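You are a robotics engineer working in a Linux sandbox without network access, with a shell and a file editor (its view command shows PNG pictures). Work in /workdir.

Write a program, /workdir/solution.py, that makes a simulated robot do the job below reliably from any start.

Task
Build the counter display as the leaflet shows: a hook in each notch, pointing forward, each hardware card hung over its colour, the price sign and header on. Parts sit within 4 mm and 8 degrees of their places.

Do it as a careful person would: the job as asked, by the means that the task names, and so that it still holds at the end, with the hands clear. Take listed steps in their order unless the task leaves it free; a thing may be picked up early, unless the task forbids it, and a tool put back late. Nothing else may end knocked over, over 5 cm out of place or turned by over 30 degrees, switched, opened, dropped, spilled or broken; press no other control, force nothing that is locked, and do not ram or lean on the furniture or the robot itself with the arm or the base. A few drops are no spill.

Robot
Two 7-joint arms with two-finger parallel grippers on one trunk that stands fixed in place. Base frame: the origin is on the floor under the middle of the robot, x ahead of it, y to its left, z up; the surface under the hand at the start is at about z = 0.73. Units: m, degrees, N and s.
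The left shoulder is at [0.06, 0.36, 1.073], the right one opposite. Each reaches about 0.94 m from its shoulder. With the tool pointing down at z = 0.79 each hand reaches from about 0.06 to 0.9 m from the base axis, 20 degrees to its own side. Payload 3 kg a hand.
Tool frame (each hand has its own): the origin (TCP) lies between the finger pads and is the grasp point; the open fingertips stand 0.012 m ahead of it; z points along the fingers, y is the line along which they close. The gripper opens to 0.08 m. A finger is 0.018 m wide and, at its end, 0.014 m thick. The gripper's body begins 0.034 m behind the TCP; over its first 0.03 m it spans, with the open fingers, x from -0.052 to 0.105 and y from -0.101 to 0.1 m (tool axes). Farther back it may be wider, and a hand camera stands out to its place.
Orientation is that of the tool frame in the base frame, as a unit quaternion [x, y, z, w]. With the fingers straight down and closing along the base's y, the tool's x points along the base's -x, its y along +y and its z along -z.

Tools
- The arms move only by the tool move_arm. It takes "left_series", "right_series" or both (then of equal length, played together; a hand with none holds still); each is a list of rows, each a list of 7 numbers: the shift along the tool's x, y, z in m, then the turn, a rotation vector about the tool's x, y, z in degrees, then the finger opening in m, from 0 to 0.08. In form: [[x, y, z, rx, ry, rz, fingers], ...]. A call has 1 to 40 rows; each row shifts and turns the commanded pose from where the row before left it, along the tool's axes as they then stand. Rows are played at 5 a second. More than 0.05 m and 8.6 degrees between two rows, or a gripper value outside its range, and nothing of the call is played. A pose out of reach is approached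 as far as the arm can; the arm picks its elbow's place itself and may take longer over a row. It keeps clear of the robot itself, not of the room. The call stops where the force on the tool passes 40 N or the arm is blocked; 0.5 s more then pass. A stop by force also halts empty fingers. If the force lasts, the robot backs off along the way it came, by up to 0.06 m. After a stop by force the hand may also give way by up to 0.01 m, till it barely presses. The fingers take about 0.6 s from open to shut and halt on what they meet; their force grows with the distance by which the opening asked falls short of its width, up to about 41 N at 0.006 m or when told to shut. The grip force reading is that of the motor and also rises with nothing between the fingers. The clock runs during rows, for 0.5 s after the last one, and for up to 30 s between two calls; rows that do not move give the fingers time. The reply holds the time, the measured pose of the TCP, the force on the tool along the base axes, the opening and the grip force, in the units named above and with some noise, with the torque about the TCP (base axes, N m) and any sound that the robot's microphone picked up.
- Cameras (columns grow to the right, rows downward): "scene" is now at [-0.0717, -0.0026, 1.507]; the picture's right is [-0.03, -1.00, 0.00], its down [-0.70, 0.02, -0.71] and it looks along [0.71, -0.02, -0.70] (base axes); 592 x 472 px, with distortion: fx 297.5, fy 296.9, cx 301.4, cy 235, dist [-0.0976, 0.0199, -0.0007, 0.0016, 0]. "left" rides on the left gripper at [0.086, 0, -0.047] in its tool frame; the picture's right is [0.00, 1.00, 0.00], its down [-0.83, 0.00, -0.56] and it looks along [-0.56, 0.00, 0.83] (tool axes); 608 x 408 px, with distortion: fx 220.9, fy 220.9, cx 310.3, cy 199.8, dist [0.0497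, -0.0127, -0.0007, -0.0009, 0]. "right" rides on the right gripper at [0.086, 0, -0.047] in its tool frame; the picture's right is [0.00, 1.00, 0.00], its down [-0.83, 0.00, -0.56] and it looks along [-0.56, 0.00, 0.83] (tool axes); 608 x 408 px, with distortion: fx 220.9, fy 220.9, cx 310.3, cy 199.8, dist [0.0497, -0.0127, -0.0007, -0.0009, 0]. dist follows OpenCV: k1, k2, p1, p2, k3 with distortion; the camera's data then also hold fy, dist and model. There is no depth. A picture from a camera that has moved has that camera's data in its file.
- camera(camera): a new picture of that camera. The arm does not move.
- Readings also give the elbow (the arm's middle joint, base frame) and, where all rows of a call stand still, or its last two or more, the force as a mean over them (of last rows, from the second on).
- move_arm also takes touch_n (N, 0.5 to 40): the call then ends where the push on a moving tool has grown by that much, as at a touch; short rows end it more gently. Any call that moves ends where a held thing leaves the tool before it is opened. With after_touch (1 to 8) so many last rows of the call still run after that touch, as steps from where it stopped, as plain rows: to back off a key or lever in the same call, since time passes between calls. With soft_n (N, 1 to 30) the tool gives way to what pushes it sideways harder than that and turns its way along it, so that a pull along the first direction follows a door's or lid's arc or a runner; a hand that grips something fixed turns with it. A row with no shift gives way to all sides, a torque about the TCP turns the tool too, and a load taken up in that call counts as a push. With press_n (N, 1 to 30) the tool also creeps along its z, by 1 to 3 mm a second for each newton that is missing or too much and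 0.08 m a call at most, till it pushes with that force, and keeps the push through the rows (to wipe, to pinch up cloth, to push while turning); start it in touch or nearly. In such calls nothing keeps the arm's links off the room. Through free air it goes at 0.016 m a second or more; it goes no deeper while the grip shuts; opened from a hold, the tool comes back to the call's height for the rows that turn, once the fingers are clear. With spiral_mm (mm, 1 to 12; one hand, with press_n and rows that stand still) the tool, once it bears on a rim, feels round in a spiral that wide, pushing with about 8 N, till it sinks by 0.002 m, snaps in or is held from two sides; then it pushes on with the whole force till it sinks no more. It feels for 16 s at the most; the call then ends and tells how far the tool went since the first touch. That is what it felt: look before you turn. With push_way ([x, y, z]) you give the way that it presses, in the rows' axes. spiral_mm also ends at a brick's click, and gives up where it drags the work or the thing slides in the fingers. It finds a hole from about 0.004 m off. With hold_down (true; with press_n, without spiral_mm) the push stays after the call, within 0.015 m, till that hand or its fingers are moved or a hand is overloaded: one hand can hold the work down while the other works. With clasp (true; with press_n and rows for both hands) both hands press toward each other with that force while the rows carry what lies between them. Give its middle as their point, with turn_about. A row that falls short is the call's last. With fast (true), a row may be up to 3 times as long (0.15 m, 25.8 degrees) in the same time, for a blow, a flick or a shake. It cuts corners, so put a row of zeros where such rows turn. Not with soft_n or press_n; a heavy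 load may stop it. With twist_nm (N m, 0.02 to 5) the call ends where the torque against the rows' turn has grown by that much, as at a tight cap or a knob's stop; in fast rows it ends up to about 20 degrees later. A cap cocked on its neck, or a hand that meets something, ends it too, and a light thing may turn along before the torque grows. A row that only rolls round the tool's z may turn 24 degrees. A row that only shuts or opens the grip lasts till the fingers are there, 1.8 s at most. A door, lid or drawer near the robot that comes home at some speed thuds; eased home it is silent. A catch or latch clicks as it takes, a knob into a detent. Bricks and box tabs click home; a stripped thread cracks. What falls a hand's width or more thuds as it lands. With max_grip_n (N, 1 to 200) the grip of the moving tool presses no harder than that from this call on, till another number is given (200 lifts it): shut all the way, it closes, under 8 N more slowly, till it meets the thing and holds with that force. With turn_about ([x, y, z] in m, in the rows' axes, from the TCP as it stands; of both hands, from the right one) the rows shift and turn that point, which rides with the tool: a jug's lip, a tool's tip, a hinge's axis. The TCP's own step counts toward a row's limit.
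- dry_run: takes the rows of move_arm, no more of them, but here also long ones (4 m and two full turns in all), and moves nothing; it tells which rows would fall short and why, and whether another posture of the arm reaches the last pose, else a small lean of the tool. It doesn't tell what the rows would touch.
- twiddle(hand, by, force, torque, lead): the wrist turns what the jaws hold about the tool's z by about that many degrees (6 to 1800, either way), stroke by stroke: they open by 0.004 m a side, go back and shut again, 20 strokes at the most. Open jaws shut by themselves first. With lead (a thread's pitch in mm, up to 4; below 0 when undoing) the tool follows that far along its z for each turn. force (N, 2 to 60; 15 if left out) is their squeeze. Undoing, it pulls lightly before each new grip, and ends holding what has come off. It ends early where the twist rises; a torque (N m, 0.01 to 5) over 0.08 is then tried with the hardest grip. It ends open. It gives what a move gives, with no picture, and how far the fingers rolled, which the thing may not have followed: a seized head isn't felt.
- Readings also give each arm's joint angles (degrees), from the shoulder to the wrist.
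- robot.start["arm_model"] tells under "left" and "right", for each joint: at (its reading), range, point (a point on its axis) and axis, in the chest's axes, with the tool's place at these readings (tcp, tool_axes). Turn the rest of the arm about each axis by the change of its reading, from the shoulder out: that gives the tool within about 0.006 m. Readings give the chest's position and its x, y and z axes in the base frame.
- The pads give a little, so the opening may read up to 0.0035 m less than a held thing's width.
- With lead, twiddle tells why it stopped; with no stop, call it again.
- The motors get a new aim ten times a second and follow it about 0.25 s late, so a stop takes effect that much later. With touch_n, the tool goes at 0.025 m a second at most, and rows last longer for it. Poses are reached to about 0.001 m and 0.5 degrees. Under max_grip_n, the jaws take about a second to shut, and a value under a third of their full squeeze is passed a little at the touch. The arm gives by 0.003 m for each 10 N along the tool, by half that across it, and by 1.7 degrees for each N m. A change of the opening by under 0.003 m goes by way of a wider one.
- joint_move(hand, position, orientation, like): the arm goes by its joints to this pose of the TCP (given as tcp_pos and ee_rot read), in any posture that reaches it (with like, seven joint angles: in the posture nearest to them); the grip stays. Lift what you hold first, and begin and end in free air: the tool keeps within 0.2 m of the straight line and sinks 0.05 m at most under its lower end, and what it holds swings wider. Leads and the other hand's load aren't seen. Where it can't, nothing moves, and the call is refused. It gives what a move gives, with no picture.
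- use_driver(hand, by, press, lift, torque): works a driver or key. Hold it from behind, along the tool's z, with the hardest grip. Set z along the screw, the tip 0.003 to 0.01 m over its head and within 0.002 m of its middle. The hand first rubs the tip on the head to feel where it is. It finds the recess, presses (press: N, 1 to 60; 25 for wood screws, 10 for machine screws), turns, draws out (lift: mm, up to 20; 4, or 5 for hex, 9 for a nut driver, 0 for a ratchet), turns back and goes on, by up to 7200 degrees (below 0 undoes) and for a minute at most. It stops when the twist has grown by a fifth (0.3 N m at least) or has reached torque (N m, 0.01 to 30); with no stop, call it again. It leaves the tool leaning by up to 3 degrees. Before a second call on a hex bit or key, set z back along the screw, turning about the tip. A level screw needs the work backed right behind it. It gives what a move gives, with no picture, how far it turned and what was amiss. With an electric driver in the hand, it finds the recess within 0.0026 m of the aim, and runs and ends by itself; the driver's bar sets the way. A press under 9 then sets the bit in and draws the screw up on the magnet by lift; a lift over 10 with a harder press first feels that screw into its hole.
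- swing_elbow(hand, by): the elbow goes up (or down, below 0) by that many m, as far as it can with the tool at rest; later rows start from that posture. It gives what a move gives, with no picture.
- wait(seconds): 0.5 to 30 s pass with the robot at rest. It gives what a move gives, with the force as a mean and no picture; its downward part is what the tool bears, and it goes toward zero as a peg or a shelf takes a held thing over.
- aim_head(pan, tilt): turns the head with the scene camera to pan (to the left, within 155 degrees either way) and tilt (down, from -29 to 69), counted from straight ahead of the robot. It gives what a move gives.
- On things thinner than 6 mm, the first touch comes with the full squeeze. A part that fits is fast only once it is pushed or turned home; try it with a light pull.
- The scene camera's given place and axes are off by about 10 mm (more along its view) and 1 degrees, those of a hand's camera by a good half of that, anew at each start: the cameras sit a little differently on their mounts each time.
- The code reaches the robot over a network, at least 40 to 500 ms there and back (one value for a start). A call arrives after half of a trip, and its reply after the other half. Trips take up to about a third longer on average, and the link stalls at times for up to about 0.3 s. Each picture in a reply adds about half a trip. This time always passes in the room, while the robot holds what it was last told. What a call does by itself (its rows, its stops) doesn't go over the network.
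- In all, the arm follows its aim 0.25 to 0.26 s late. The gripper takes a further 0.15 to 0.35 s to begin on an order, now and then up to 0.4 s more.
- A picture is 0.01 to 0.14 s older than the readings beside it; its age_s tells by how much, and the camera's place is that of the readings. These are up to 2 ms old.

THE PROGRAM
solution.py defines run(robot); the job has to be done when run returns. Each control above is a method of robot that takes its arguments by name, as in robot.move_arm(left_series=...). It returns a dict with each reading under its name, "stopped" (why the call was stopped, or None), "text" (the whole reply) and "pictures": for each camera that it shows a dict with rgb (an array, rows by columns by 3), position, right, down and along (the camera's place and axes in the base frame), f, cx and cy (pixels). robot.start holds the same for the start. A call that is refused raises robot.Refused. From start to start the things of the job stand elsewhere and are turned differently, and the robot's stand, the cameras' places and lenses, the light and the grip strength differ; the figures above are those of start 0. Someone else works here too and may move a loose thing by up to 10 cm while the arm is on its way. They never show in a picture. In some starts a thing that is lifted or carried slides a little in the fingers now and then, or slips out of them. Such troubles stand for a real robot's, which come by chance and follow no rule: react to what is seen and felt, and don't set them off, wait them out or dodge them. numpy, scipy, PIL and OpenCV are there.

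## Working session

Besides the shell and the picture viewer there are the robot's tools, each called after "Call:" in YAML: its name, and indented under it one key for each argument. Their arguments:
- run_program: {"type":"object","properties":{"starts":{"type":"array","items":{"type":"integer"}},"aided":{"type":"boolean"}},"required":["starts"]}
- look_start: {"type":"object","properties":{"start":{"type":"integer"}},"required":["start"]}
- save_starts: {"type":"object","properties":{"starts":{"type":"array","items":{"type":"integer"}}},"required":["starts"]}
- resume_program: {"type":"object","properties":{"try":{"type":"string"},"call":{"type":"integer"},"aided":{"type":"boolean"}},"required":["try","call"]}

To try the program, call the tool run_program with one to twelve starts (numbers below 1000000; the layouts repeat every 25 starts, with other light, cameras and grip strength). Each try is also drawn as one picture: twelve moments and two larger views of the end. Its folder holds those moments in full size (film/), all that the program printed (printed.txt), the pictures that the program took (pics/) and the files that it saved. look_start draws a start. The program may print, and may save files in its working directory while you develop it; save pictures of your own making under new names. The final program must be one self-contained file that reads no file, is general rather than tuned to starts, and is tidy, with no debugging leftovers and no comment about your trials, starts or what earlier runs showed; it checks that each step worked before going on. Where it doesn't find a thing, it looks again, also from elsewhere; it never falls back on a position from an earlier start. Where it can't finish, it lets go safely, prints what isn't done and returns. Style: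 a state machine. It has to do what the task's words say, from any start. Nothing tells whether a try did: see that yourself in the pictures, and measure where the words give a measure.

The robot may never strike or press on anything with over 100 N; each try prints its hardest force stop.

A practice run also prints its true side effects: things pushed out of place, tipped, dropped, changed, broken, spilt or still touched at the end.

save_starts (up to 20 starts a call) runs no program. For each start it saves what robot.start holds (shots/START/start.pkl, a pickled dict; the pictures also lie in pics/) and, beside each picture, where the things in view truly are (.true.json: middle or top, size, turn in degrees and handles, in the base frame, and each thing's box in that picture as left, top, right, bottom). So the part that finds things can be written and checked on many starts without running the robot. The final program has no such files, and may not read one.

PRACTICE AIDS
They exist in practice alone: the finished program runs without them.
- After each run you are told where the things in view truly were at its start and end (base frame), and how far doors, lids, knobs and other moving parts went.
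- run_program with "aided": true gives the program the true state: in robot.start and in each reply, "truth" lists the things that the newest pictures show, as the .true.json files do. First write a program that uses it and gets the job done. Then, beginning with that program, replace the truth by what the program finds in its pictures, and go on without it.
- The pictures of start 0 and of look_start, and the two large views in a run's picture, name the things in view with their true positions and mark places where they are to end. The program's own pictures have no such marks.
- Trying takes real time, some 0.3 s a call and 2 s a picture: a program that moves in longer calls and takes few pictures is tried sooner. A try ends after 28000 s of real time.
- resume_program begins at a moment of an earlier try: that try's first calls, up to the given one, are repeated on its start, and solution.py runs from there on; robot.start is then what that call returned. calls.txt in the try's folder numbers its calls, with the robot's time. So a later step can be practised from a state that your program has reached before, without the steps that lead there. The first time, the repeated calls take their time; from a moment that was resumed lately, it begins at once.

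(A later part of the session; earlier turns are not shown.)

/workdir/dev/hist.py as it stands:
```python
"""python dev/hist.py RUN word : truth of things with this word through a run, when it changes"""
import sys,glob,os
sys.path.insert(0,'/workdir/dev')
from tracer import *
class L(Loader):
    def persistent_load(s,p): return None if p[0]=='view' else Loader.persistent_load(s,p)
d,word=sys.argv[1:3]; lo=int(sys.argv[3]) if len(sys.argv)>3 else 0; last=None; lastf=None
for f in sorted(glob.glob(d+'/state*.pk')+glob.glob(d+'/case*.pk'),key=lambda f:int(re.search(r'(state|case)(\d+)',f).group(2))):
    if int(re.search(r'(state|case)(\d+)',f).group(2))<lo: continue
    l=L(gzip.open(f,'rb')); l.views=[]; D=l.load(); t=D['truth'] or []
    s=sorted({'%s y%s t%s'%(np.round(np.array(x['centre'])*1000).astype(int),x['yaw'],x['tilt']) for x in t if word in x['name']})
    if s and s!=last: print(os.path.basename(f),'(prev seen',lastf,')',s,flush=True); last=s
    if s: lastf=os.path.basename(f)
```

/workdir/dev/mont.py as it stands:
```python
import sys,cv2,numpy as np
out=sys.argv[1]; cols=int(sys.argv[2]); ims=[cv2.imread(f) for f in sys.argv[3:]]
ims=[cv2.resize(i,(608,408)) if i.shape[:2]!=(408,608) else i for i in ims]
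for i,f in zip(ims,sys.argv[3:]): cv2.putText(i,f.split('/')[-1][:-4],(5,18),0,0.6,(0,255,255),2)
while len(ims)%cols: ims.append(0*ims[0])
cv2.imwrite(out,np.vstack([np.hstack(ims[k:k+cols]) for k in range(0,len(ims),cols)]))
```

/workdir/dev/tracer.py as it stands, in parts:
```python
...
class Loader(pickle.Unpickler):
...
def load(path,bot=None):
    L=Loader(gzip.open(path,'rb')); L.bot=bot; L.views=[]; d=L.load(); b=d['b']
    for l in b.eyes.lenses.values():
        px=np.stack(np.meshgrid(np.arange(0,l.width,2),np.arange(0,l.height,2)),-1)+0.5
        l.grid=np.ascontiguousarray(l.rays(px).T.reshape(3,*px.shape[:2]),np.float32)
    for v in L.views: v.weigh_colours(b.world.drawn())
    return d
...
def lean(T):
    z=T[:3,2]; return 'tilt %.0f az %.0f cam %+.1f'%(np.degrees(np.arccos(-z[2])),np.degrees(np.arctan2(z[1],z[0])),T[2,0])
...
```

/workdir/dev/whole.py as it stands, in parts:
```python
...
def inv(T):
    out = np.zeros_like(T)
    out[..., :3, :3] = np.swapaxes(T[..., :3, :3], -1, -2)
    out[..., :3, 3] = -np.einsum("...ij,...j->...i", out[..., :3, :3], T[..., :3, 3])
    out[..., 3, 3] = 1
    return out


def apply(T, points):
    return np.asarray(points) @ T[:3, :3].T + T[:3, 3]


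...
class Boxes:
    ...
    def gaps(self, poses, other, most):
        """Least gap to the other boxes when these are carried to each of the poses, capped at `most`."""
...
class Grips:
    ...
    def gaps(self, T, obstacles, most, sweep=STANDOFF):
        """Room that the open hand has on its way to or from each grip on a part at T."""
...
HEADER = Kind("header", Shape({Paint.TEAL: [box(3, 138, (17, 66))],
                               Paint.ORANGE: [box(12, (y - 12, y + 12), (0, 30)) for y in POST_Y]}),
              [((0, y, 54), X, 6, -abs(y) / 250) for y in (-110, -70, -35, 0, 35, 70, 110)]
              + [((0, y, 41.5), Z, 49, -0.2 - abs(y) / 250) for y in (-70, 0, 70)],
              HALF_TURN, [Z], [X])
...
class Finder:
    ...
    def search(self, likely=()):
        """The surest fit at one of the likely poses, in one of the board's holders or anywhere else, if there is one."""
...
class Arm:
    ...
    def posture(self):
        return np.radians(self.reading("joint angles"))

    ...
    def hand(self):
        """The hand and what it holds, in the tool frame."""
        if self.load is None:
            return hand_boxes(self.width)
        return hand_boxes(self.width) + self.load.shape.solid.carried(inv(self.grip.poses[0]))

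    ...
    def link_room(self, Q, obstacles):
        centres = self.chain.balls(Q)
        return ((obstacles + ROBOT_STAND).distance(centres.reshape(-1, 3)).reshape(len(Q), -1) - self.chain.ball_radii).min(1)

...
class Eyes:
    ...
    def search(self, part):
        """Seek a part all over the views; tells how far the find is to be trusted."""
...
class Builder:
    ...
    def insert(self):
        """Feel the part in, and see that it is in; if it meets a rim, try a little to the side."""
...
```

```bash
cd /workdir && ls runs/023_start120 | grep -E "(state|case)0(69|70)" | tr '\n' ' '; ls runs/023_start119 | grep -E "(state|case)07[2-4]" | tr '\n' ' '; cat > /tmp/q1.py <<'EOF'
import sys,glob
sys.path.insert(0,'/workdir/dev')
from tracer import *
class L(Loader):
    def persistent_load(s,p): return None if p[0]=='view' else Loader.persistent_load(s,p)
for f in sys.argv[1:]:
    l=L(gzip.open(f,'rb')); l.views=[]; D=l.load(); b=D['b']; a=b.rig.arms[1]; w=b.world
    H=[p for p in w.parts if p.kind is HEADER][0]
    T=a.pose
    top=apply(H.pose,np.array([(0,y,0.066) for y in np.linspace(-.138,.138,140)]))
    loc=apply(inv(T),top); k=np.abs(loc[:,1]).argmin()
    print(f,lean(T),T[:3,3]*1000,'q',np.degrees(a.posture),'header top in tool',loc[k]*1000,'link room %.1f'%(1000*a.link_room(a.posture[None],H.solid)[0]),'hand %.1f'%(1000*a.hand().gaps(T[None],H.solid,0.1)[0]),'top z',top[:,2].mean())
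EOF
python /tmp/q1.py runs/023_start120/state069[2-9]*.pk runs/023_start119/state07[34]*.pk; sed -n '/LEG green card/,/inspect/p' runs/023_start119/printed.txt | cut -c1-200;  sed -n '/LEG green card/,/inspect/p' runs/023_start120/printed.txt | cut -c1-200
```

```text
case0693_hand_green_card.pk case0698_hand_green_card.pk case0701_hand_green_card.pk case0707_hand_green_card.pk state0693_align.pk state0695_carry.pk state0695_route.pk state0698_watch.pk state0701_align.pk case0722_hand_green_card.pk case0726_hand_green_card.pk case0732_hand_green_card.pk case0738_hand_green_card.pk case0746_hand_green_card.pk state0722_watch.pk state0726_align.pk state0735_insert.pk state0740_align.pk state0749_insert.pk runs/023_start120/state0693_align.pk tilt 89 az 1 cam +1.0 [ 698.  -131.4  873. ] q [  39.9   36.9  -14.   120.  -149.8   64.3   -1.3] header top in tool [ -67.3   -0.6 -128.4] link room 19.9 hand 18.1 top z 0.8075589614589855
runs/023_start120/state0695_carry.pk tilt 94 az -0 cam +1.0 [ 699.8 -132.3  861. ] q [  41.    41.   -14.2  118.8 -147.4   71.1   -3.1] header top in tool [ -44.6    0.6 -134.5] link room -3.7 hand 0.1 top z 0.8075589614589855
runs/023_start120/state0695_route.pk tilt 94 az -0 cam +1.0 [ 699.8 -132.3  861. ] q [  41.    41.   -14.2  118.8 -147.4   71.1   -3.1] header top in tool [ -44.6    0.6 -134.5] link room -3.7 hand 0.1 top z 0.8075589614589855
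runs/023_start120/state0698_watch.pk tilt 89 az 1 cam +1.0 [ 694.9 -131.6  871.3] q [  40.1   36.9  -14.   120.5 -149.4   64.8   -1.5] header top in tool [ -65.6   -0.2 -125.4] link room 19.2 hand 16.3 top z 0.8075589614589855
runs/023_start119/state0735_insert.pk tilt 99 az 1 cam +1.0 [ 730.8 -233.5  879.9] q [  47.6   45.4  -31.8  120.5 -154.4   73.1   11.6] header top in tool [ -50.3   -0.1 -141.8] link room -0.5 hand 5.1 top z 0.8078451679039278
runs/023_start119/state0740_align.pk tilt 101 az 2 cam +1.0 [ 755.6 -232.   883.8] q [  45.5   48.1  -31.2  115.4 -154.7   73.    12.9] header top in tool [ -44.5   -1.  -168.5] link room -6.8 hand 12.6 top z 0.8078451679039278
runs/023_start119/state0749_insert.pk tilt 98 az 1 cam +1.0 [ 729.3 -232.   880.7] q [  47.4   44.6  -31.2  120.7 -153.8   72.2   11.5] header top in tool [ -53.1    0.  -139.8] link room 2.3 hand 8.4 top z 0.8078451679039278
LEG green card: green card[  12 -419    8] w46 right (tilt 0 az -7 cam -0.0) -> green card (tilt 92 az 2 cam +1.0) real 1769 cpu 131
  approach #705 t=1201
    follow #710 green card 1v trust 2.8 g/a 3.7 a 7702 e 0.74/530 d 0.3 moved 1.4 0.0 err [-0.5  1.   2. ] (yaw -107.0 tilt 90)
    follow #712 green card 2v trust 2.7 g/a 3.6 a 18206 e 0.72/1040 d 0.2 moved 0.0 0.1 err [-0.5  1.   2. ] (yaw -107.0 tilt 90)
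    hand #717 1v trust 2.3 g/a 2.0 a 14503 e 0.70/453 d 0.9 slid [-0.8 -0.  -1.3 -0.6 -1.5  0.9] err [-0.8 -0.5  2.1] (yaw -107.0 tilt 90)
    hand #717 1v trust 2.3 g/a 2.0 a 14272 e 0.69/456 d 0.9 slid [-0.6 -0.   0.6 -0.1 -0.1 -0.1] err [-0.2 -0.7  1.5] (yaw -107.0 tilt 90)
  carry #717 t=1224
    hand #722 1v trust 2.7 g/a 2.1 a 14192 e 0.77/452 d 0.9 slid [ 1.1  0.   1.5 -0.3  0.3 -0.2] err [-1.1  0.2  0.4] (yaw 91.0 tilt 4)
    hand #722 1v trust 2.7 g/a 2.1 a 14263 e 0.77/452 d 0.9 slid [ 0.2 -0.  -0.2 -0.   0.  -0. ] err [-1.3  0.2  0.6] (yaw 91.0 tilt 4)
  watch #722 t=1233
    observer dist 280 elev 34 az 73 along-y 0.80
    hand #726 2v trust 2.5 g/a 1.9 a 15168 e 0.69/731 d 0.8 slid [ 0.7  1.   0.1  0.5  0.2 -0. ] err [-1.1  0.2  1.3] (yaw 92.0 tilt 4)
    gauge 2v seat [ 4.5 -0.8 -2.4  0.4 -7.2 -0.3] part-seat [-58.7  -1.6  20.4   3.    4.9   2.3] d 0.6 err [-1.1  0.2  1.2] (yaw 92.0 tilt 4)
    hand #732 2v trust 2.6 g/a 1.9 a 14944 e 0.71/716 d 0.8 slid [-0.4  0.  -0.1 -0.4  0.   0. ] err [-1.  -0.4  1.4] (yaw 89.0 tilt 8)
    gauge 2v seat [ 5.2 -1.4 -2.9  0.  -8.3  0.1] part-seat [-40.3   0.6  10.5   0.1   1.1  -0.5] d 0.6 err [-1.  -0.4  1.5] (yaw 89.0 tilt 8)
    hand #738 2v trust 1.8 g/a 1.5 a 13824 e 0.64/694 d 0.8 slid [ 0.3  0.   0.   1.  -0.4 -0.2] err [-1.1  0.2  0.5] (yaw 90.0 tilt 9)
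    gauge 2v seat [ 5.7 -0.9 -3.   0.8 -8.5  1.7] part-seat [-1.7 -0.1  2.4 -1.   0.8 -0.5] d 0.7 err [-1.1  0.2  0.8] (yaw 90.0 tilt 9)
   ! call 740 move_arm stopped in row 8 (right hand): the arm was blocked (hand on something outside); the commanded pose i []
    touch #740 short [24.7  2.1  5.3] F [ 0.  -0.4 -0.3] [ 1. -2. -1.]
    hand #746 2v trust 2.5 g/a 1.9 a 15029 e 0.70/713 d 0.8 slid [-0.5 -0.   0.4 -0.5  0.3  0.3] err [-1.2 -0.1  0.5] (yaw 90.0 tilt 10)
    gauge 2v seat [ 4.7 -0.7 -2.5  0.9 -7.6  0.3] part-seat [-38.5  -1.5   7.7   0.2  -1.3   0.5] d 0.6 err [-1.3 -0.1  0.8] (yaw 90.0 tilt 10)
    hand #752 2v trust 2.0 g/a 1.5 a 13792 e 0.67/692 d 0.8 slid [-0.3  0.  -0.   0.5 -0.2 -0.1] err [-1.7  0.3  0.8] (yaw 90.0 tilt 8)
    gauge 2v seat [ 4.5 -0.8 -2.4  1.1 -6.8  1.7] part-seat [-1.2 -0.1  2.  -0.7 -0.6 -0.8] d 0.6 err [-1.7  0.3  1.1] (yaw 90.0 tilt 8)
  verify #755 t=1286
    follow #757 green card 2v trust 2.7 g/a 2.4 a 8757 e 0.72/831 d 0.3 moved 1.7 1.5 err [-2.1  1.1  1.7] (yaw 91.0 tilt 1)
    gauge 2v seat [ 5.2 -0.5 -3.1  0.4 -9.4  1.7] part-seat [-5.3  0.5  0.8 -0.7  8.6 -1.2] d 0.3 err [-1.9  1.1  1.6] (yaw 91.0 tilt 1)
  inspect #757 t=1286
LEG green card: green card[ -45 -201    8] w31 right (tilt 0 az -144 cam -0.0) -> green card (tilt 89 az 1 cam +1.0) real 1628 cpu 144
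  approach #665 t=1077
    follow #670 green card 1v trust 2.7 g/a 3.4 a 8938 e 0.72/561 d 0.2 moved 0.6 0.1 err [-0.1  0.6  2.1] (yaw 100.0 tilt 90)
    follow #672 green card 2v trust 2.8 g/a 3.3 a 21717 e 0.73/1103 d 0.2 moved 0.6 0.0 err [0.2 0.6 2.6] (yaw 100.0 tilt 90)
    hand #680 1v trust 3.0 g/a 2.6 a 16697 e 0.78/445 d 0.9 slid [ 0.6 -0.   0.6  0.1 -1.  -0.1] err [ 0.5 -0.5  2. ] (yaw 100.0 tilt 90)
  carry #680 t=1102
    hand #684 1v trust 2.8 g/a 2.5 a 16618 e 0.73/454 d 0.9 slid [ 1.6 -0.   2.6 -0.  -0.1 -0. ] err [0.4 0.5 1.1] (yaw 92.0 tilt 3)
    observer dist 223 elev 51 az 100 along-y 0.66
    hand #687 2v trust 2.1 g/a 2.5 a 17417 e 0.61/852 d 0.8 slid [ 1.3  0.4  2.7  0.1 -0.2 -0.1] err [0.5 0.2 1.7] (yaw 92.0 tilt 3)
    hand #687 2v trust 2.1 g/a 2.5 a 17388 e 0.61/850 d 0.8 slid [-0.   0.  -0.2  0.  -0.  -0. ] err [0.4 0.2 1.6] (yaw 92.0 tilt 3)
  watch #687 t=1114
    observer dist 231 elev 60 az 31 along-y 0.29
    hand #693 2v trust 2.2 g/a 2.3 a 18847 e 0.64/889 d 0.8 slid [-0.2 -0.2 -0.2 -0.   0.2  0. ] err [0.1 0.3 1.5] (yaw 92.0 tilt 3)
    gauge 2v seat [ 3.7 -0.7 -1.6 -0.  -6.1  0. ] part-seat [-58.2   0.8  20.6   3.1   6.8   1.3] d 0.6 err [0.2 0.3 1.6] (yaw 92.0 tilt 3)
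    touch #694 short [-1.7  0.1  3. ] F [ 0.  -0.7 -0.4] [0. 2. 0.]
  carry #695 t=1130
    hand #698 1v trust 2.7 g/a 2.6 a 16655 e 0.72/454 d 0.9 slid [ 0.1 -0.  -0.2 -0.1  0.  -0.2] err [-0.  0.  2.] (yaw 92.0 tilt 3)
  watch #698 t=1137
    observer dist 210 elev 37 az 111 along-y 0.78
    hand #701 2v trust 2.1 g/a 2.5 a 18212 e 0.62/891 d 0.8 slid [-0.2  0.2  0.2 -0.1 -0.2 -0.2] err [ 0.4 -0.1  1.7] (yaw 92.0 tilt 3)
    gauge 2v seat [ 2.7 -0.7 -1.2 -0.  -4.9 -0.4] part-seat [-60.8  -0.1  17.5   2.9   5.6   1.5] d 0.6 err [ 0.2 -0.1  1.9] (yaw 92.0 tilt 3)
    hand #707 2v trust 2.3 g/a 2.3 a 18022 e 0.65/875 d 0.8 slid [-0.3  0.   0.4  0.  -0.2  0.1] err [ 0.9 -0.4  1.6] (yaw 90.0 tilt 4)
    gauge 2v seat [ 2.5  0.6 -0.8  0.6 -4.7 -1.4] part-seat [-39.7  -2.    9.1  -0.8  -0.    1. ] d 0.6 err [ 0.7 -0.4  1.9] (yaw 90.0 tilt 4)
    hand #713 2v trust 2.5 g/a 2.1 a 17622 e 0.68/809 d 0.8 slid [-0.1 -0.   0.2 -0.2 -0.1  0.1] err [0.6 0.5 0.8] (yaw 89.0 tilt 5)
    gauge 2v seat [ 2.9  0.3 -0.8  0.9 -4.9 -0.1] part-seat [-0.7  0.1  3.  -0.2  0.1 -1.1] d 0.6 err [0.5 0.5 1. ] (yaw 89.0 tilt 5)
  verify #716 t=1165
    follow #718 green card 2v trust 1.3 g/a 2.1 a 10769 e 0.49/978 d 0.4 moved 1.6 3.0 err [0.2 0.2 2.4] (yaw 90.0 tilt 2)
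    gauge 2v seat [ 0.5  2.2 -1.1  1.8 -3.2 -1.7] part-seat [-1.9 -2.3 -1.7 -2.6  1.7  0. ] d 0.3 err [-0.8  0.2  1.9] (yaw 90.0 tilt 2)
  inspect #718 t=1165
```

```bash
cd /workdir && python dev/mont.py v/a.png 2 runs/023_start119/img/0738_left.png runs/023_start119/img/0746_left.png runs/023_start120/img/0693_left.png runs/023_start120/img/0701_left.png; ls runs/023_start119/film runs/023_start120/film
```

```text
runs/023_start119/film:
00_0s.png
01_35s.png
02_103s.png
03_152s.png
04_218s.png
05_351s.png
06_489s.png
07_747s.png
08_879s.png
09_1027s.png
10_1265s.png
11_1450s.png

runs/023_start120/film:
00_0s.png
01_35s.png
02_97s.png
03_183s.png
04_256s.png
05_357s.png
06_488s.png
07_675s.png
08_884s.png
09_1089s.png
10_1273s.png
11_1486s.png
```

```bash
cd /workdir && ls runs/023_start107 | grep -v "^state\|^case" ; python dev/hist.py runs/023_start107 hook 430 | cut -c1-400; python dev/mont.py v/a.png 3 $(ls runs/023_start107/img/04[3-7]*.png | head -15)
```

```text
calls.txt
film
film.png
img
moves.txt
pics
printed.txt
solution.py
whole_used.py
state0430_lift.pk (prev seen None ) ['[ 781 -132  917] y-90.0 t2', '[781   4 917] y-90.0 t1', '[781 -65 918] y-90.0 t0', '[941 295 742] y40.0 t0']
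state0432_carry.pk (prev seen state0430_lift.pk ) ['[ 781 -132  917] y-90.0 t2', '[781   4 917] y-90.0 t1', '[781 -65 918] y-90.0 t0', '[940 294 790] y40.0 t0']
state0443_survey.pk (prev seen state0435_search.pk ) ['[ 781 -132  917] y-90.0 t2', '[781   4 917] y-90.0 t1', '[781 -65 918] y-90.0 t0', '[984 168 736] y148.0 t92']
state0612_choose.pk (prev seen state0603_inspect.pk ) ['[ 781 -132  917] y-90.0 t2', '[781   4 917] y-90.0 t1', '[781 -65 918] y-90.0 t0']
```

View /workdir/v/a.png

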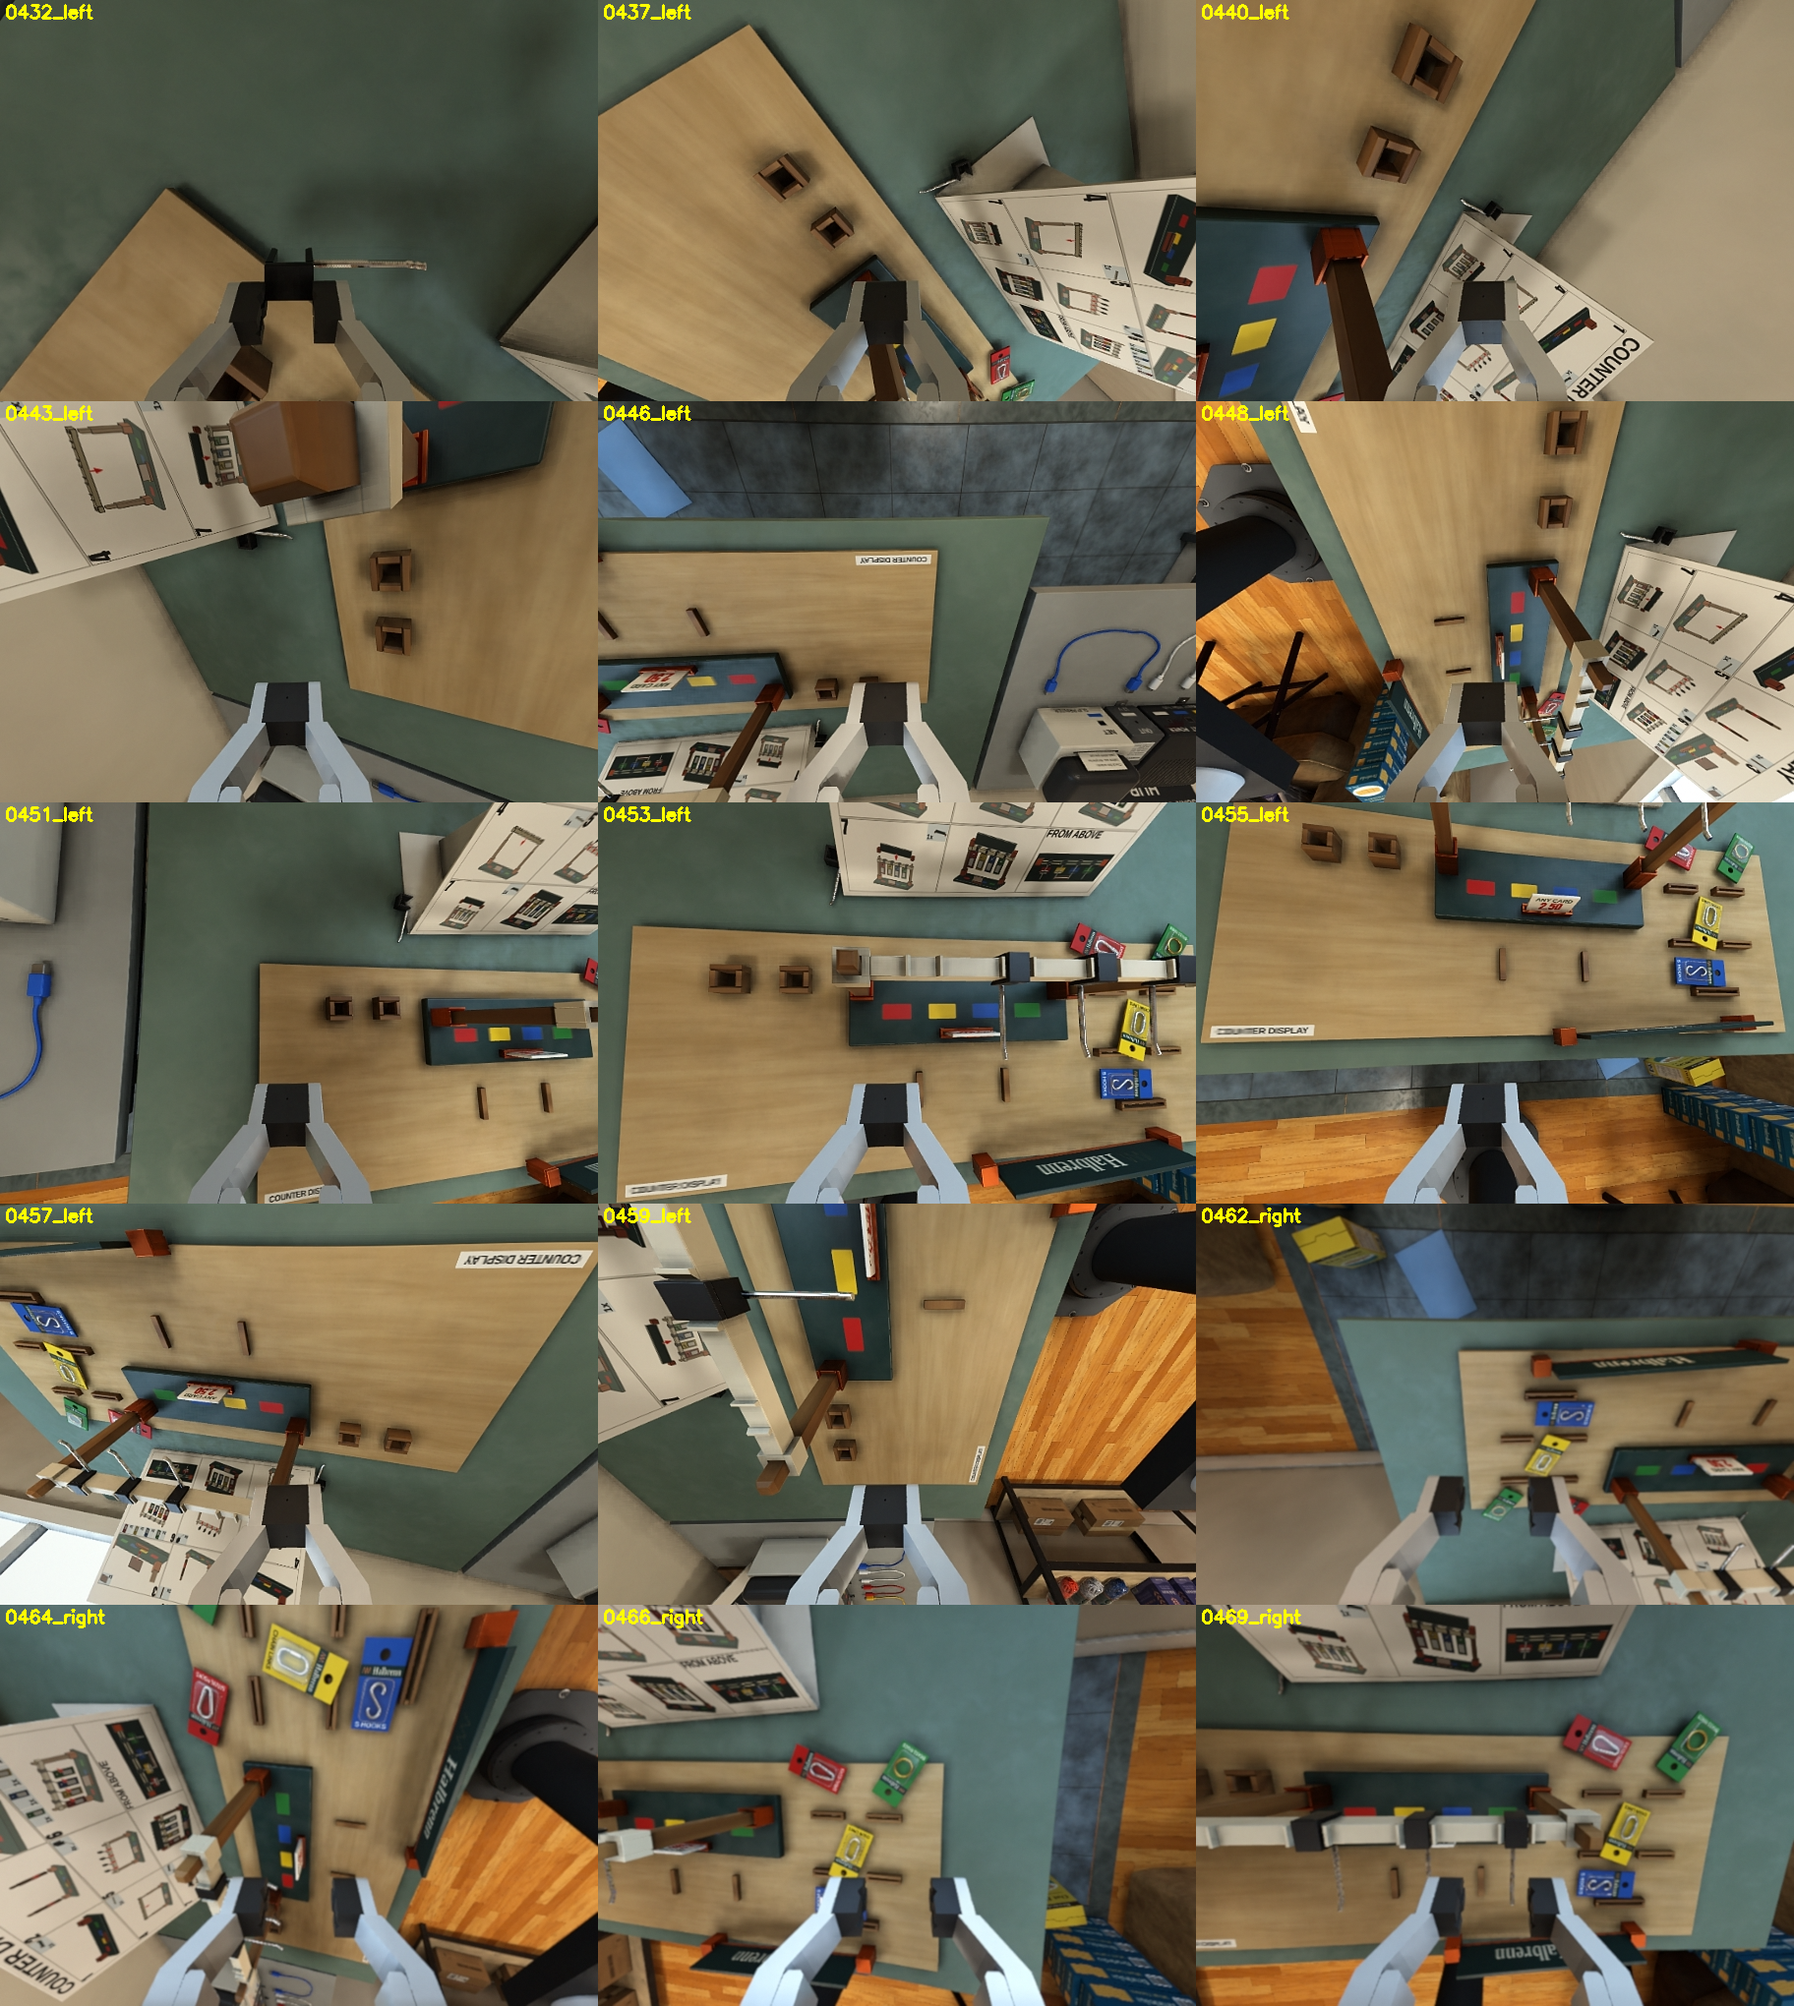

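```bash
cd /workdir && python - <<'EOF'
import glob,re
n=0
for d in sorted(glob.glob('runs/0*_start*')):
    try: P=open(d+'/printed.txt').read().split('\n'); M=open(d+'/moves.txt').read().split('\n')
    except: continue
    if not any('LEG' in l for l in P): continue
    n+=1
    legs=sum('LEG' in l for l in P)
    ev=[]
    for i,l in enumerate(P):
        if 'slipped out' in l:
            leg=[x for x in P[:i] if x.startswith('LEG')][-1]
            c=[x for x in P[i:] if 'recover #' in x][:1]
            k=int(re.search(r'#(\d+)',c[0]).group(1)) if c else -1
            m=[x for x in M if x.split(' ')[0]==str(k)]
            f=[x for x in P[i:i+25] if x.strip().startswith('search ') and 'views' in x][:1]
            ev.append('   %s | %s | %s | %s'%(l[:60],re.sub(r'\(tilt.*?\)','',leg)[4:80],m[0][:62] if m else '',re.sub(r'trust.* d [\d.]+','',f[0].strip())[:90] if f else ''))
    print(d[5:],legs,P[-3][:30] if len(P)>3 else '',len(ev))
    for e in ev: print(e)
print(n)
EOF
```

```text
011_start10 17 Not done: red card, yellow car 0
011_start19 25 Not done: red card, yellow car 0
012_start32 17 The display is built. 0
012_start43 23 Not done: yellow card, header 1
   carry: the hook has slipped out of the left hand | hook over yellow: hook[ 93 403  12] w16 left  -> [-135.  300.   12.]  real 3 | 816 t1187 joint_move left  [591.3 160.5 800.4] F [-0.2, -0.6,  | search hook 3 views  [-56 354  12] err [ 0.6 -0.3  0.9] (yaw 100.0 tilt 0)
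012_start52 24 The display is built. 1
   lift: the header has slipped out of the left hand | header: header[-152  251   33] w6 left  -> header  real 3786 cpu 127 | 868 t1396 move_arm left 13 [575.1 233.8 846. ] F [0.0, 0.7, -1 | search header 3 views  [-152  254   33] err [-0.4  0.1  0.6] (yaw -91.0 tilt 0)
012_start54 19 The display is built. 0
012_start55 28 Not done: red card, yellow car 0
012_start66 24 The display is built. 2
   recover: the green card has slipped out of the right hand | right post: green card[ 153 -166    8] w44~ right  -> [ -90. -200.    7.]  r | 122 t243 move_arm right 6 [ 663.  -278.6  834.2] F [0.4, -0.6, | 
   carry: the yellow card has slipped out of the right hand | yellow card: yellow card[ 129 -398    8] w44 right  -> [-75. 250.   7.]  rea | 815 t1218 joint_move right  [ 628.9  167.4 1005.6] F [-2.1, 1. | search yellow card 3 views  [-112  295    7] err [ 0.8 -0.7  0.6] (yaw -157.0 tilt 90)
012_start73 23 The display is built. 2
   lift: the post has slipped out of the left hand | left post: post[100 321  96] w18 left  -> left post  real 780 cpu 53 | 186 t300 move_arm left 13 [814.4 241.  932.1] F [-0.3, 0.8, -0 | search post 3 views  [196 317  16] err [-0.7 -0.1  1. ] (yaw -92.0 tilt 102)
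   lift: the header has slipped out of the right hand | header: header[-125    0   34] w6 right  -> header  real 3612 cpu 127 | 829 t1246 move_arm right 13 [ 599.7 -158.7  853.9] F [0.0, 0.9 | 
015_start50 27 The display is built. 2
   carry: the hook has slipped out of the left hand | hook over red: hook[-18 246  12] w21 left  -> hook over red  real 1296 cpu 1 | 466 t736 joint_move left  [682.5 229.4 870.4] F [-0.5, -0.4, 0 | search hook 3 views  [-11 260   8] err [-2.1 -0.5  0.8] (yaw 126.0 tilt 90)
   carry: the green card has slipped out of the right hand | green card: green card[ 130 -338    7] w44 right  -> [-105. -175.    7.]  re | 736 t1125 joint_move right  [ 708.6 -256.   804. ] F [0.0, -0. | 
015_start51 18 The display is built. 0
015_start53 15 Not done: hook over green, hoo 0
015_start56 21 Not done: hook over green, hoo 1
   lift: the hook has slipped out of the right hand | hook over green: hook[-45 250  12] w21 right  -> hook over green  real 2323  | 1044 t1462 move_arm right 13 [662.2  96.5 818.5] F [0.6, 0.8,  | 
015_start68 7 Not done: price sign, crossbar 0
015_start80 26 The display is built. 0
016_start108 18 The display is built. 0
016_start109 20 The display is built. 1
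   lift: the hook has slipped out of the left hand | hook over yellow: hook[-43 329  12] w16 left  -> hook over yellow  real 1225 | 439 t783 move_arm left 13 [665.2 206.4 816. ] F [0.3, 0.2, -0. | 
016_start110 19 The display is built. 0
016_start111 18 The display is built. 0
016_start112 18 The display is built. 2
   lift: the blue card has slipped out of the right hand | blue card: blue card[ 163 -252    8] w46 right  -> [-75. 175.   7.]  real 14 | 618 t970 move_arm right 13 [ 853.9 -398.5  807.6] F [-0.5, -0. | 
   carry: the green card has slipped out of the right hand | green card: green card[ -90 -226    8] w46 right  -> green card  real 1648 c | 705 t1110 joint_move right  [ 625.1 -420.8  840.8] F [-0.5, -0 | 
016_start113 20 The display is built. 0
016_start114 20 The display is built. 1
   lift: the crossbar has slipped out of the right hand | crossbar: crossbar[-61   0  21] w24 right  -> crossbar  real 681 cpu 102 | 204 t417 move_arm right 13 [ 665.1 -283.4  808.3] F [-1.2, -0. | 
017_start102 25 The display is built. 2
   carry: the yellow card has slipped out of the right hand | yellow card: yellow card[ -60 -419    7] w31 right  -> yellow card  real 176 | 584 t894 joint_move right  [ 648.3 -528.2  912.1] F [0.3, 0.4, | 
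   carry: the yellow card has slipped out of the right hand | yellow card: yellow card[-101 -482   -2] w31 right  -> yellow card  real 182 | 609 t930 joint_move right  [ 661.2 -231.6  922.6] F [-0.2, 3.3 | 
017_start103 19 The display is built. 1
   carry: the yellow card has slipped out of the right hand | right post: yellow card[ 142 -246    7] w46 right  -> [  30. -225.    7.]  r | 72 t173 joint_move right  [ 754.5 -238.8  796.1] F [0.3, 0.0,  | search yellow card 3 views none lost
017_start104 18 The display is built. 0
017_start106 20 The display is built. 1
   carry: the green card has slipped out of the right hand | green card: green card[-119  274    9] w46 right  -> green card  real 1989 c | 673 t1115 joint_move right  [ 707.1 -220.7  869.8] F [-0.4, -0 | 
017_start116 21 The display is built. 0
017_start118 21 The display is built. 0
017_start123 17 The display is built. 0
020_start102 1   finish #38 t=1308 0
022_start102 1   finish #75 t=1346 0
023_start107 9 Not done: hook over red, red c 1
   carry: the hook has slipped out of the left hand | hook over red: hook[215 326   2] w21 left  -> hook over red  real 990 cpu 93 | 434 t670 joint_move left  [ 871.4  211.7 1006.8] F [0.9, 0.4,  | search hook 3 views none lost
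023_start115 31 The display is built. 0
023_start117 16 The display is built. 0
023_start119 19 Not done: header 0
023_start120 18 Not done: header 0
023_start121 18 The display is built. 2
   carry: the hook has slipped out of the right hand | hook over green: hook[-126  295   12] w21 right  -> hook over green  real 72 | 342 t505 joint_move right  [668.2  49.6 879.3] F [1.0, -3.0, 0 | 
   carry: the yellow card has slipped out of the right hand | yellow card: yellow card[ -60 -175    8] w46 right  -> yellow card  real 127 | 613 t899 joint_move right  [ 625.  -371.4  918.5] F [0.1, -0.3 | 
023_start122 21 The display is built. 1
   lift: the hook has slipped out of the right hand | hook over blue: hook[-46 251  12] w21 right  -> hook over blue  real 847 cpu | 363 t580 move_arm right 13 [690.7  90.  815.4] F [0.5, 0.5, 0. | search hook 3 views  [-36 248   8] err [ 2.1 -1.1  1.1] (yaw 130.0 tilt 90)
023_start124 17 The display is built. 1
   lift: the hook has slipped out of the left hand | hook over red: hook[ 87 198  12] w3~ left  -> [-15. 250.  12.]  real 832 cpu |  | 
39
```

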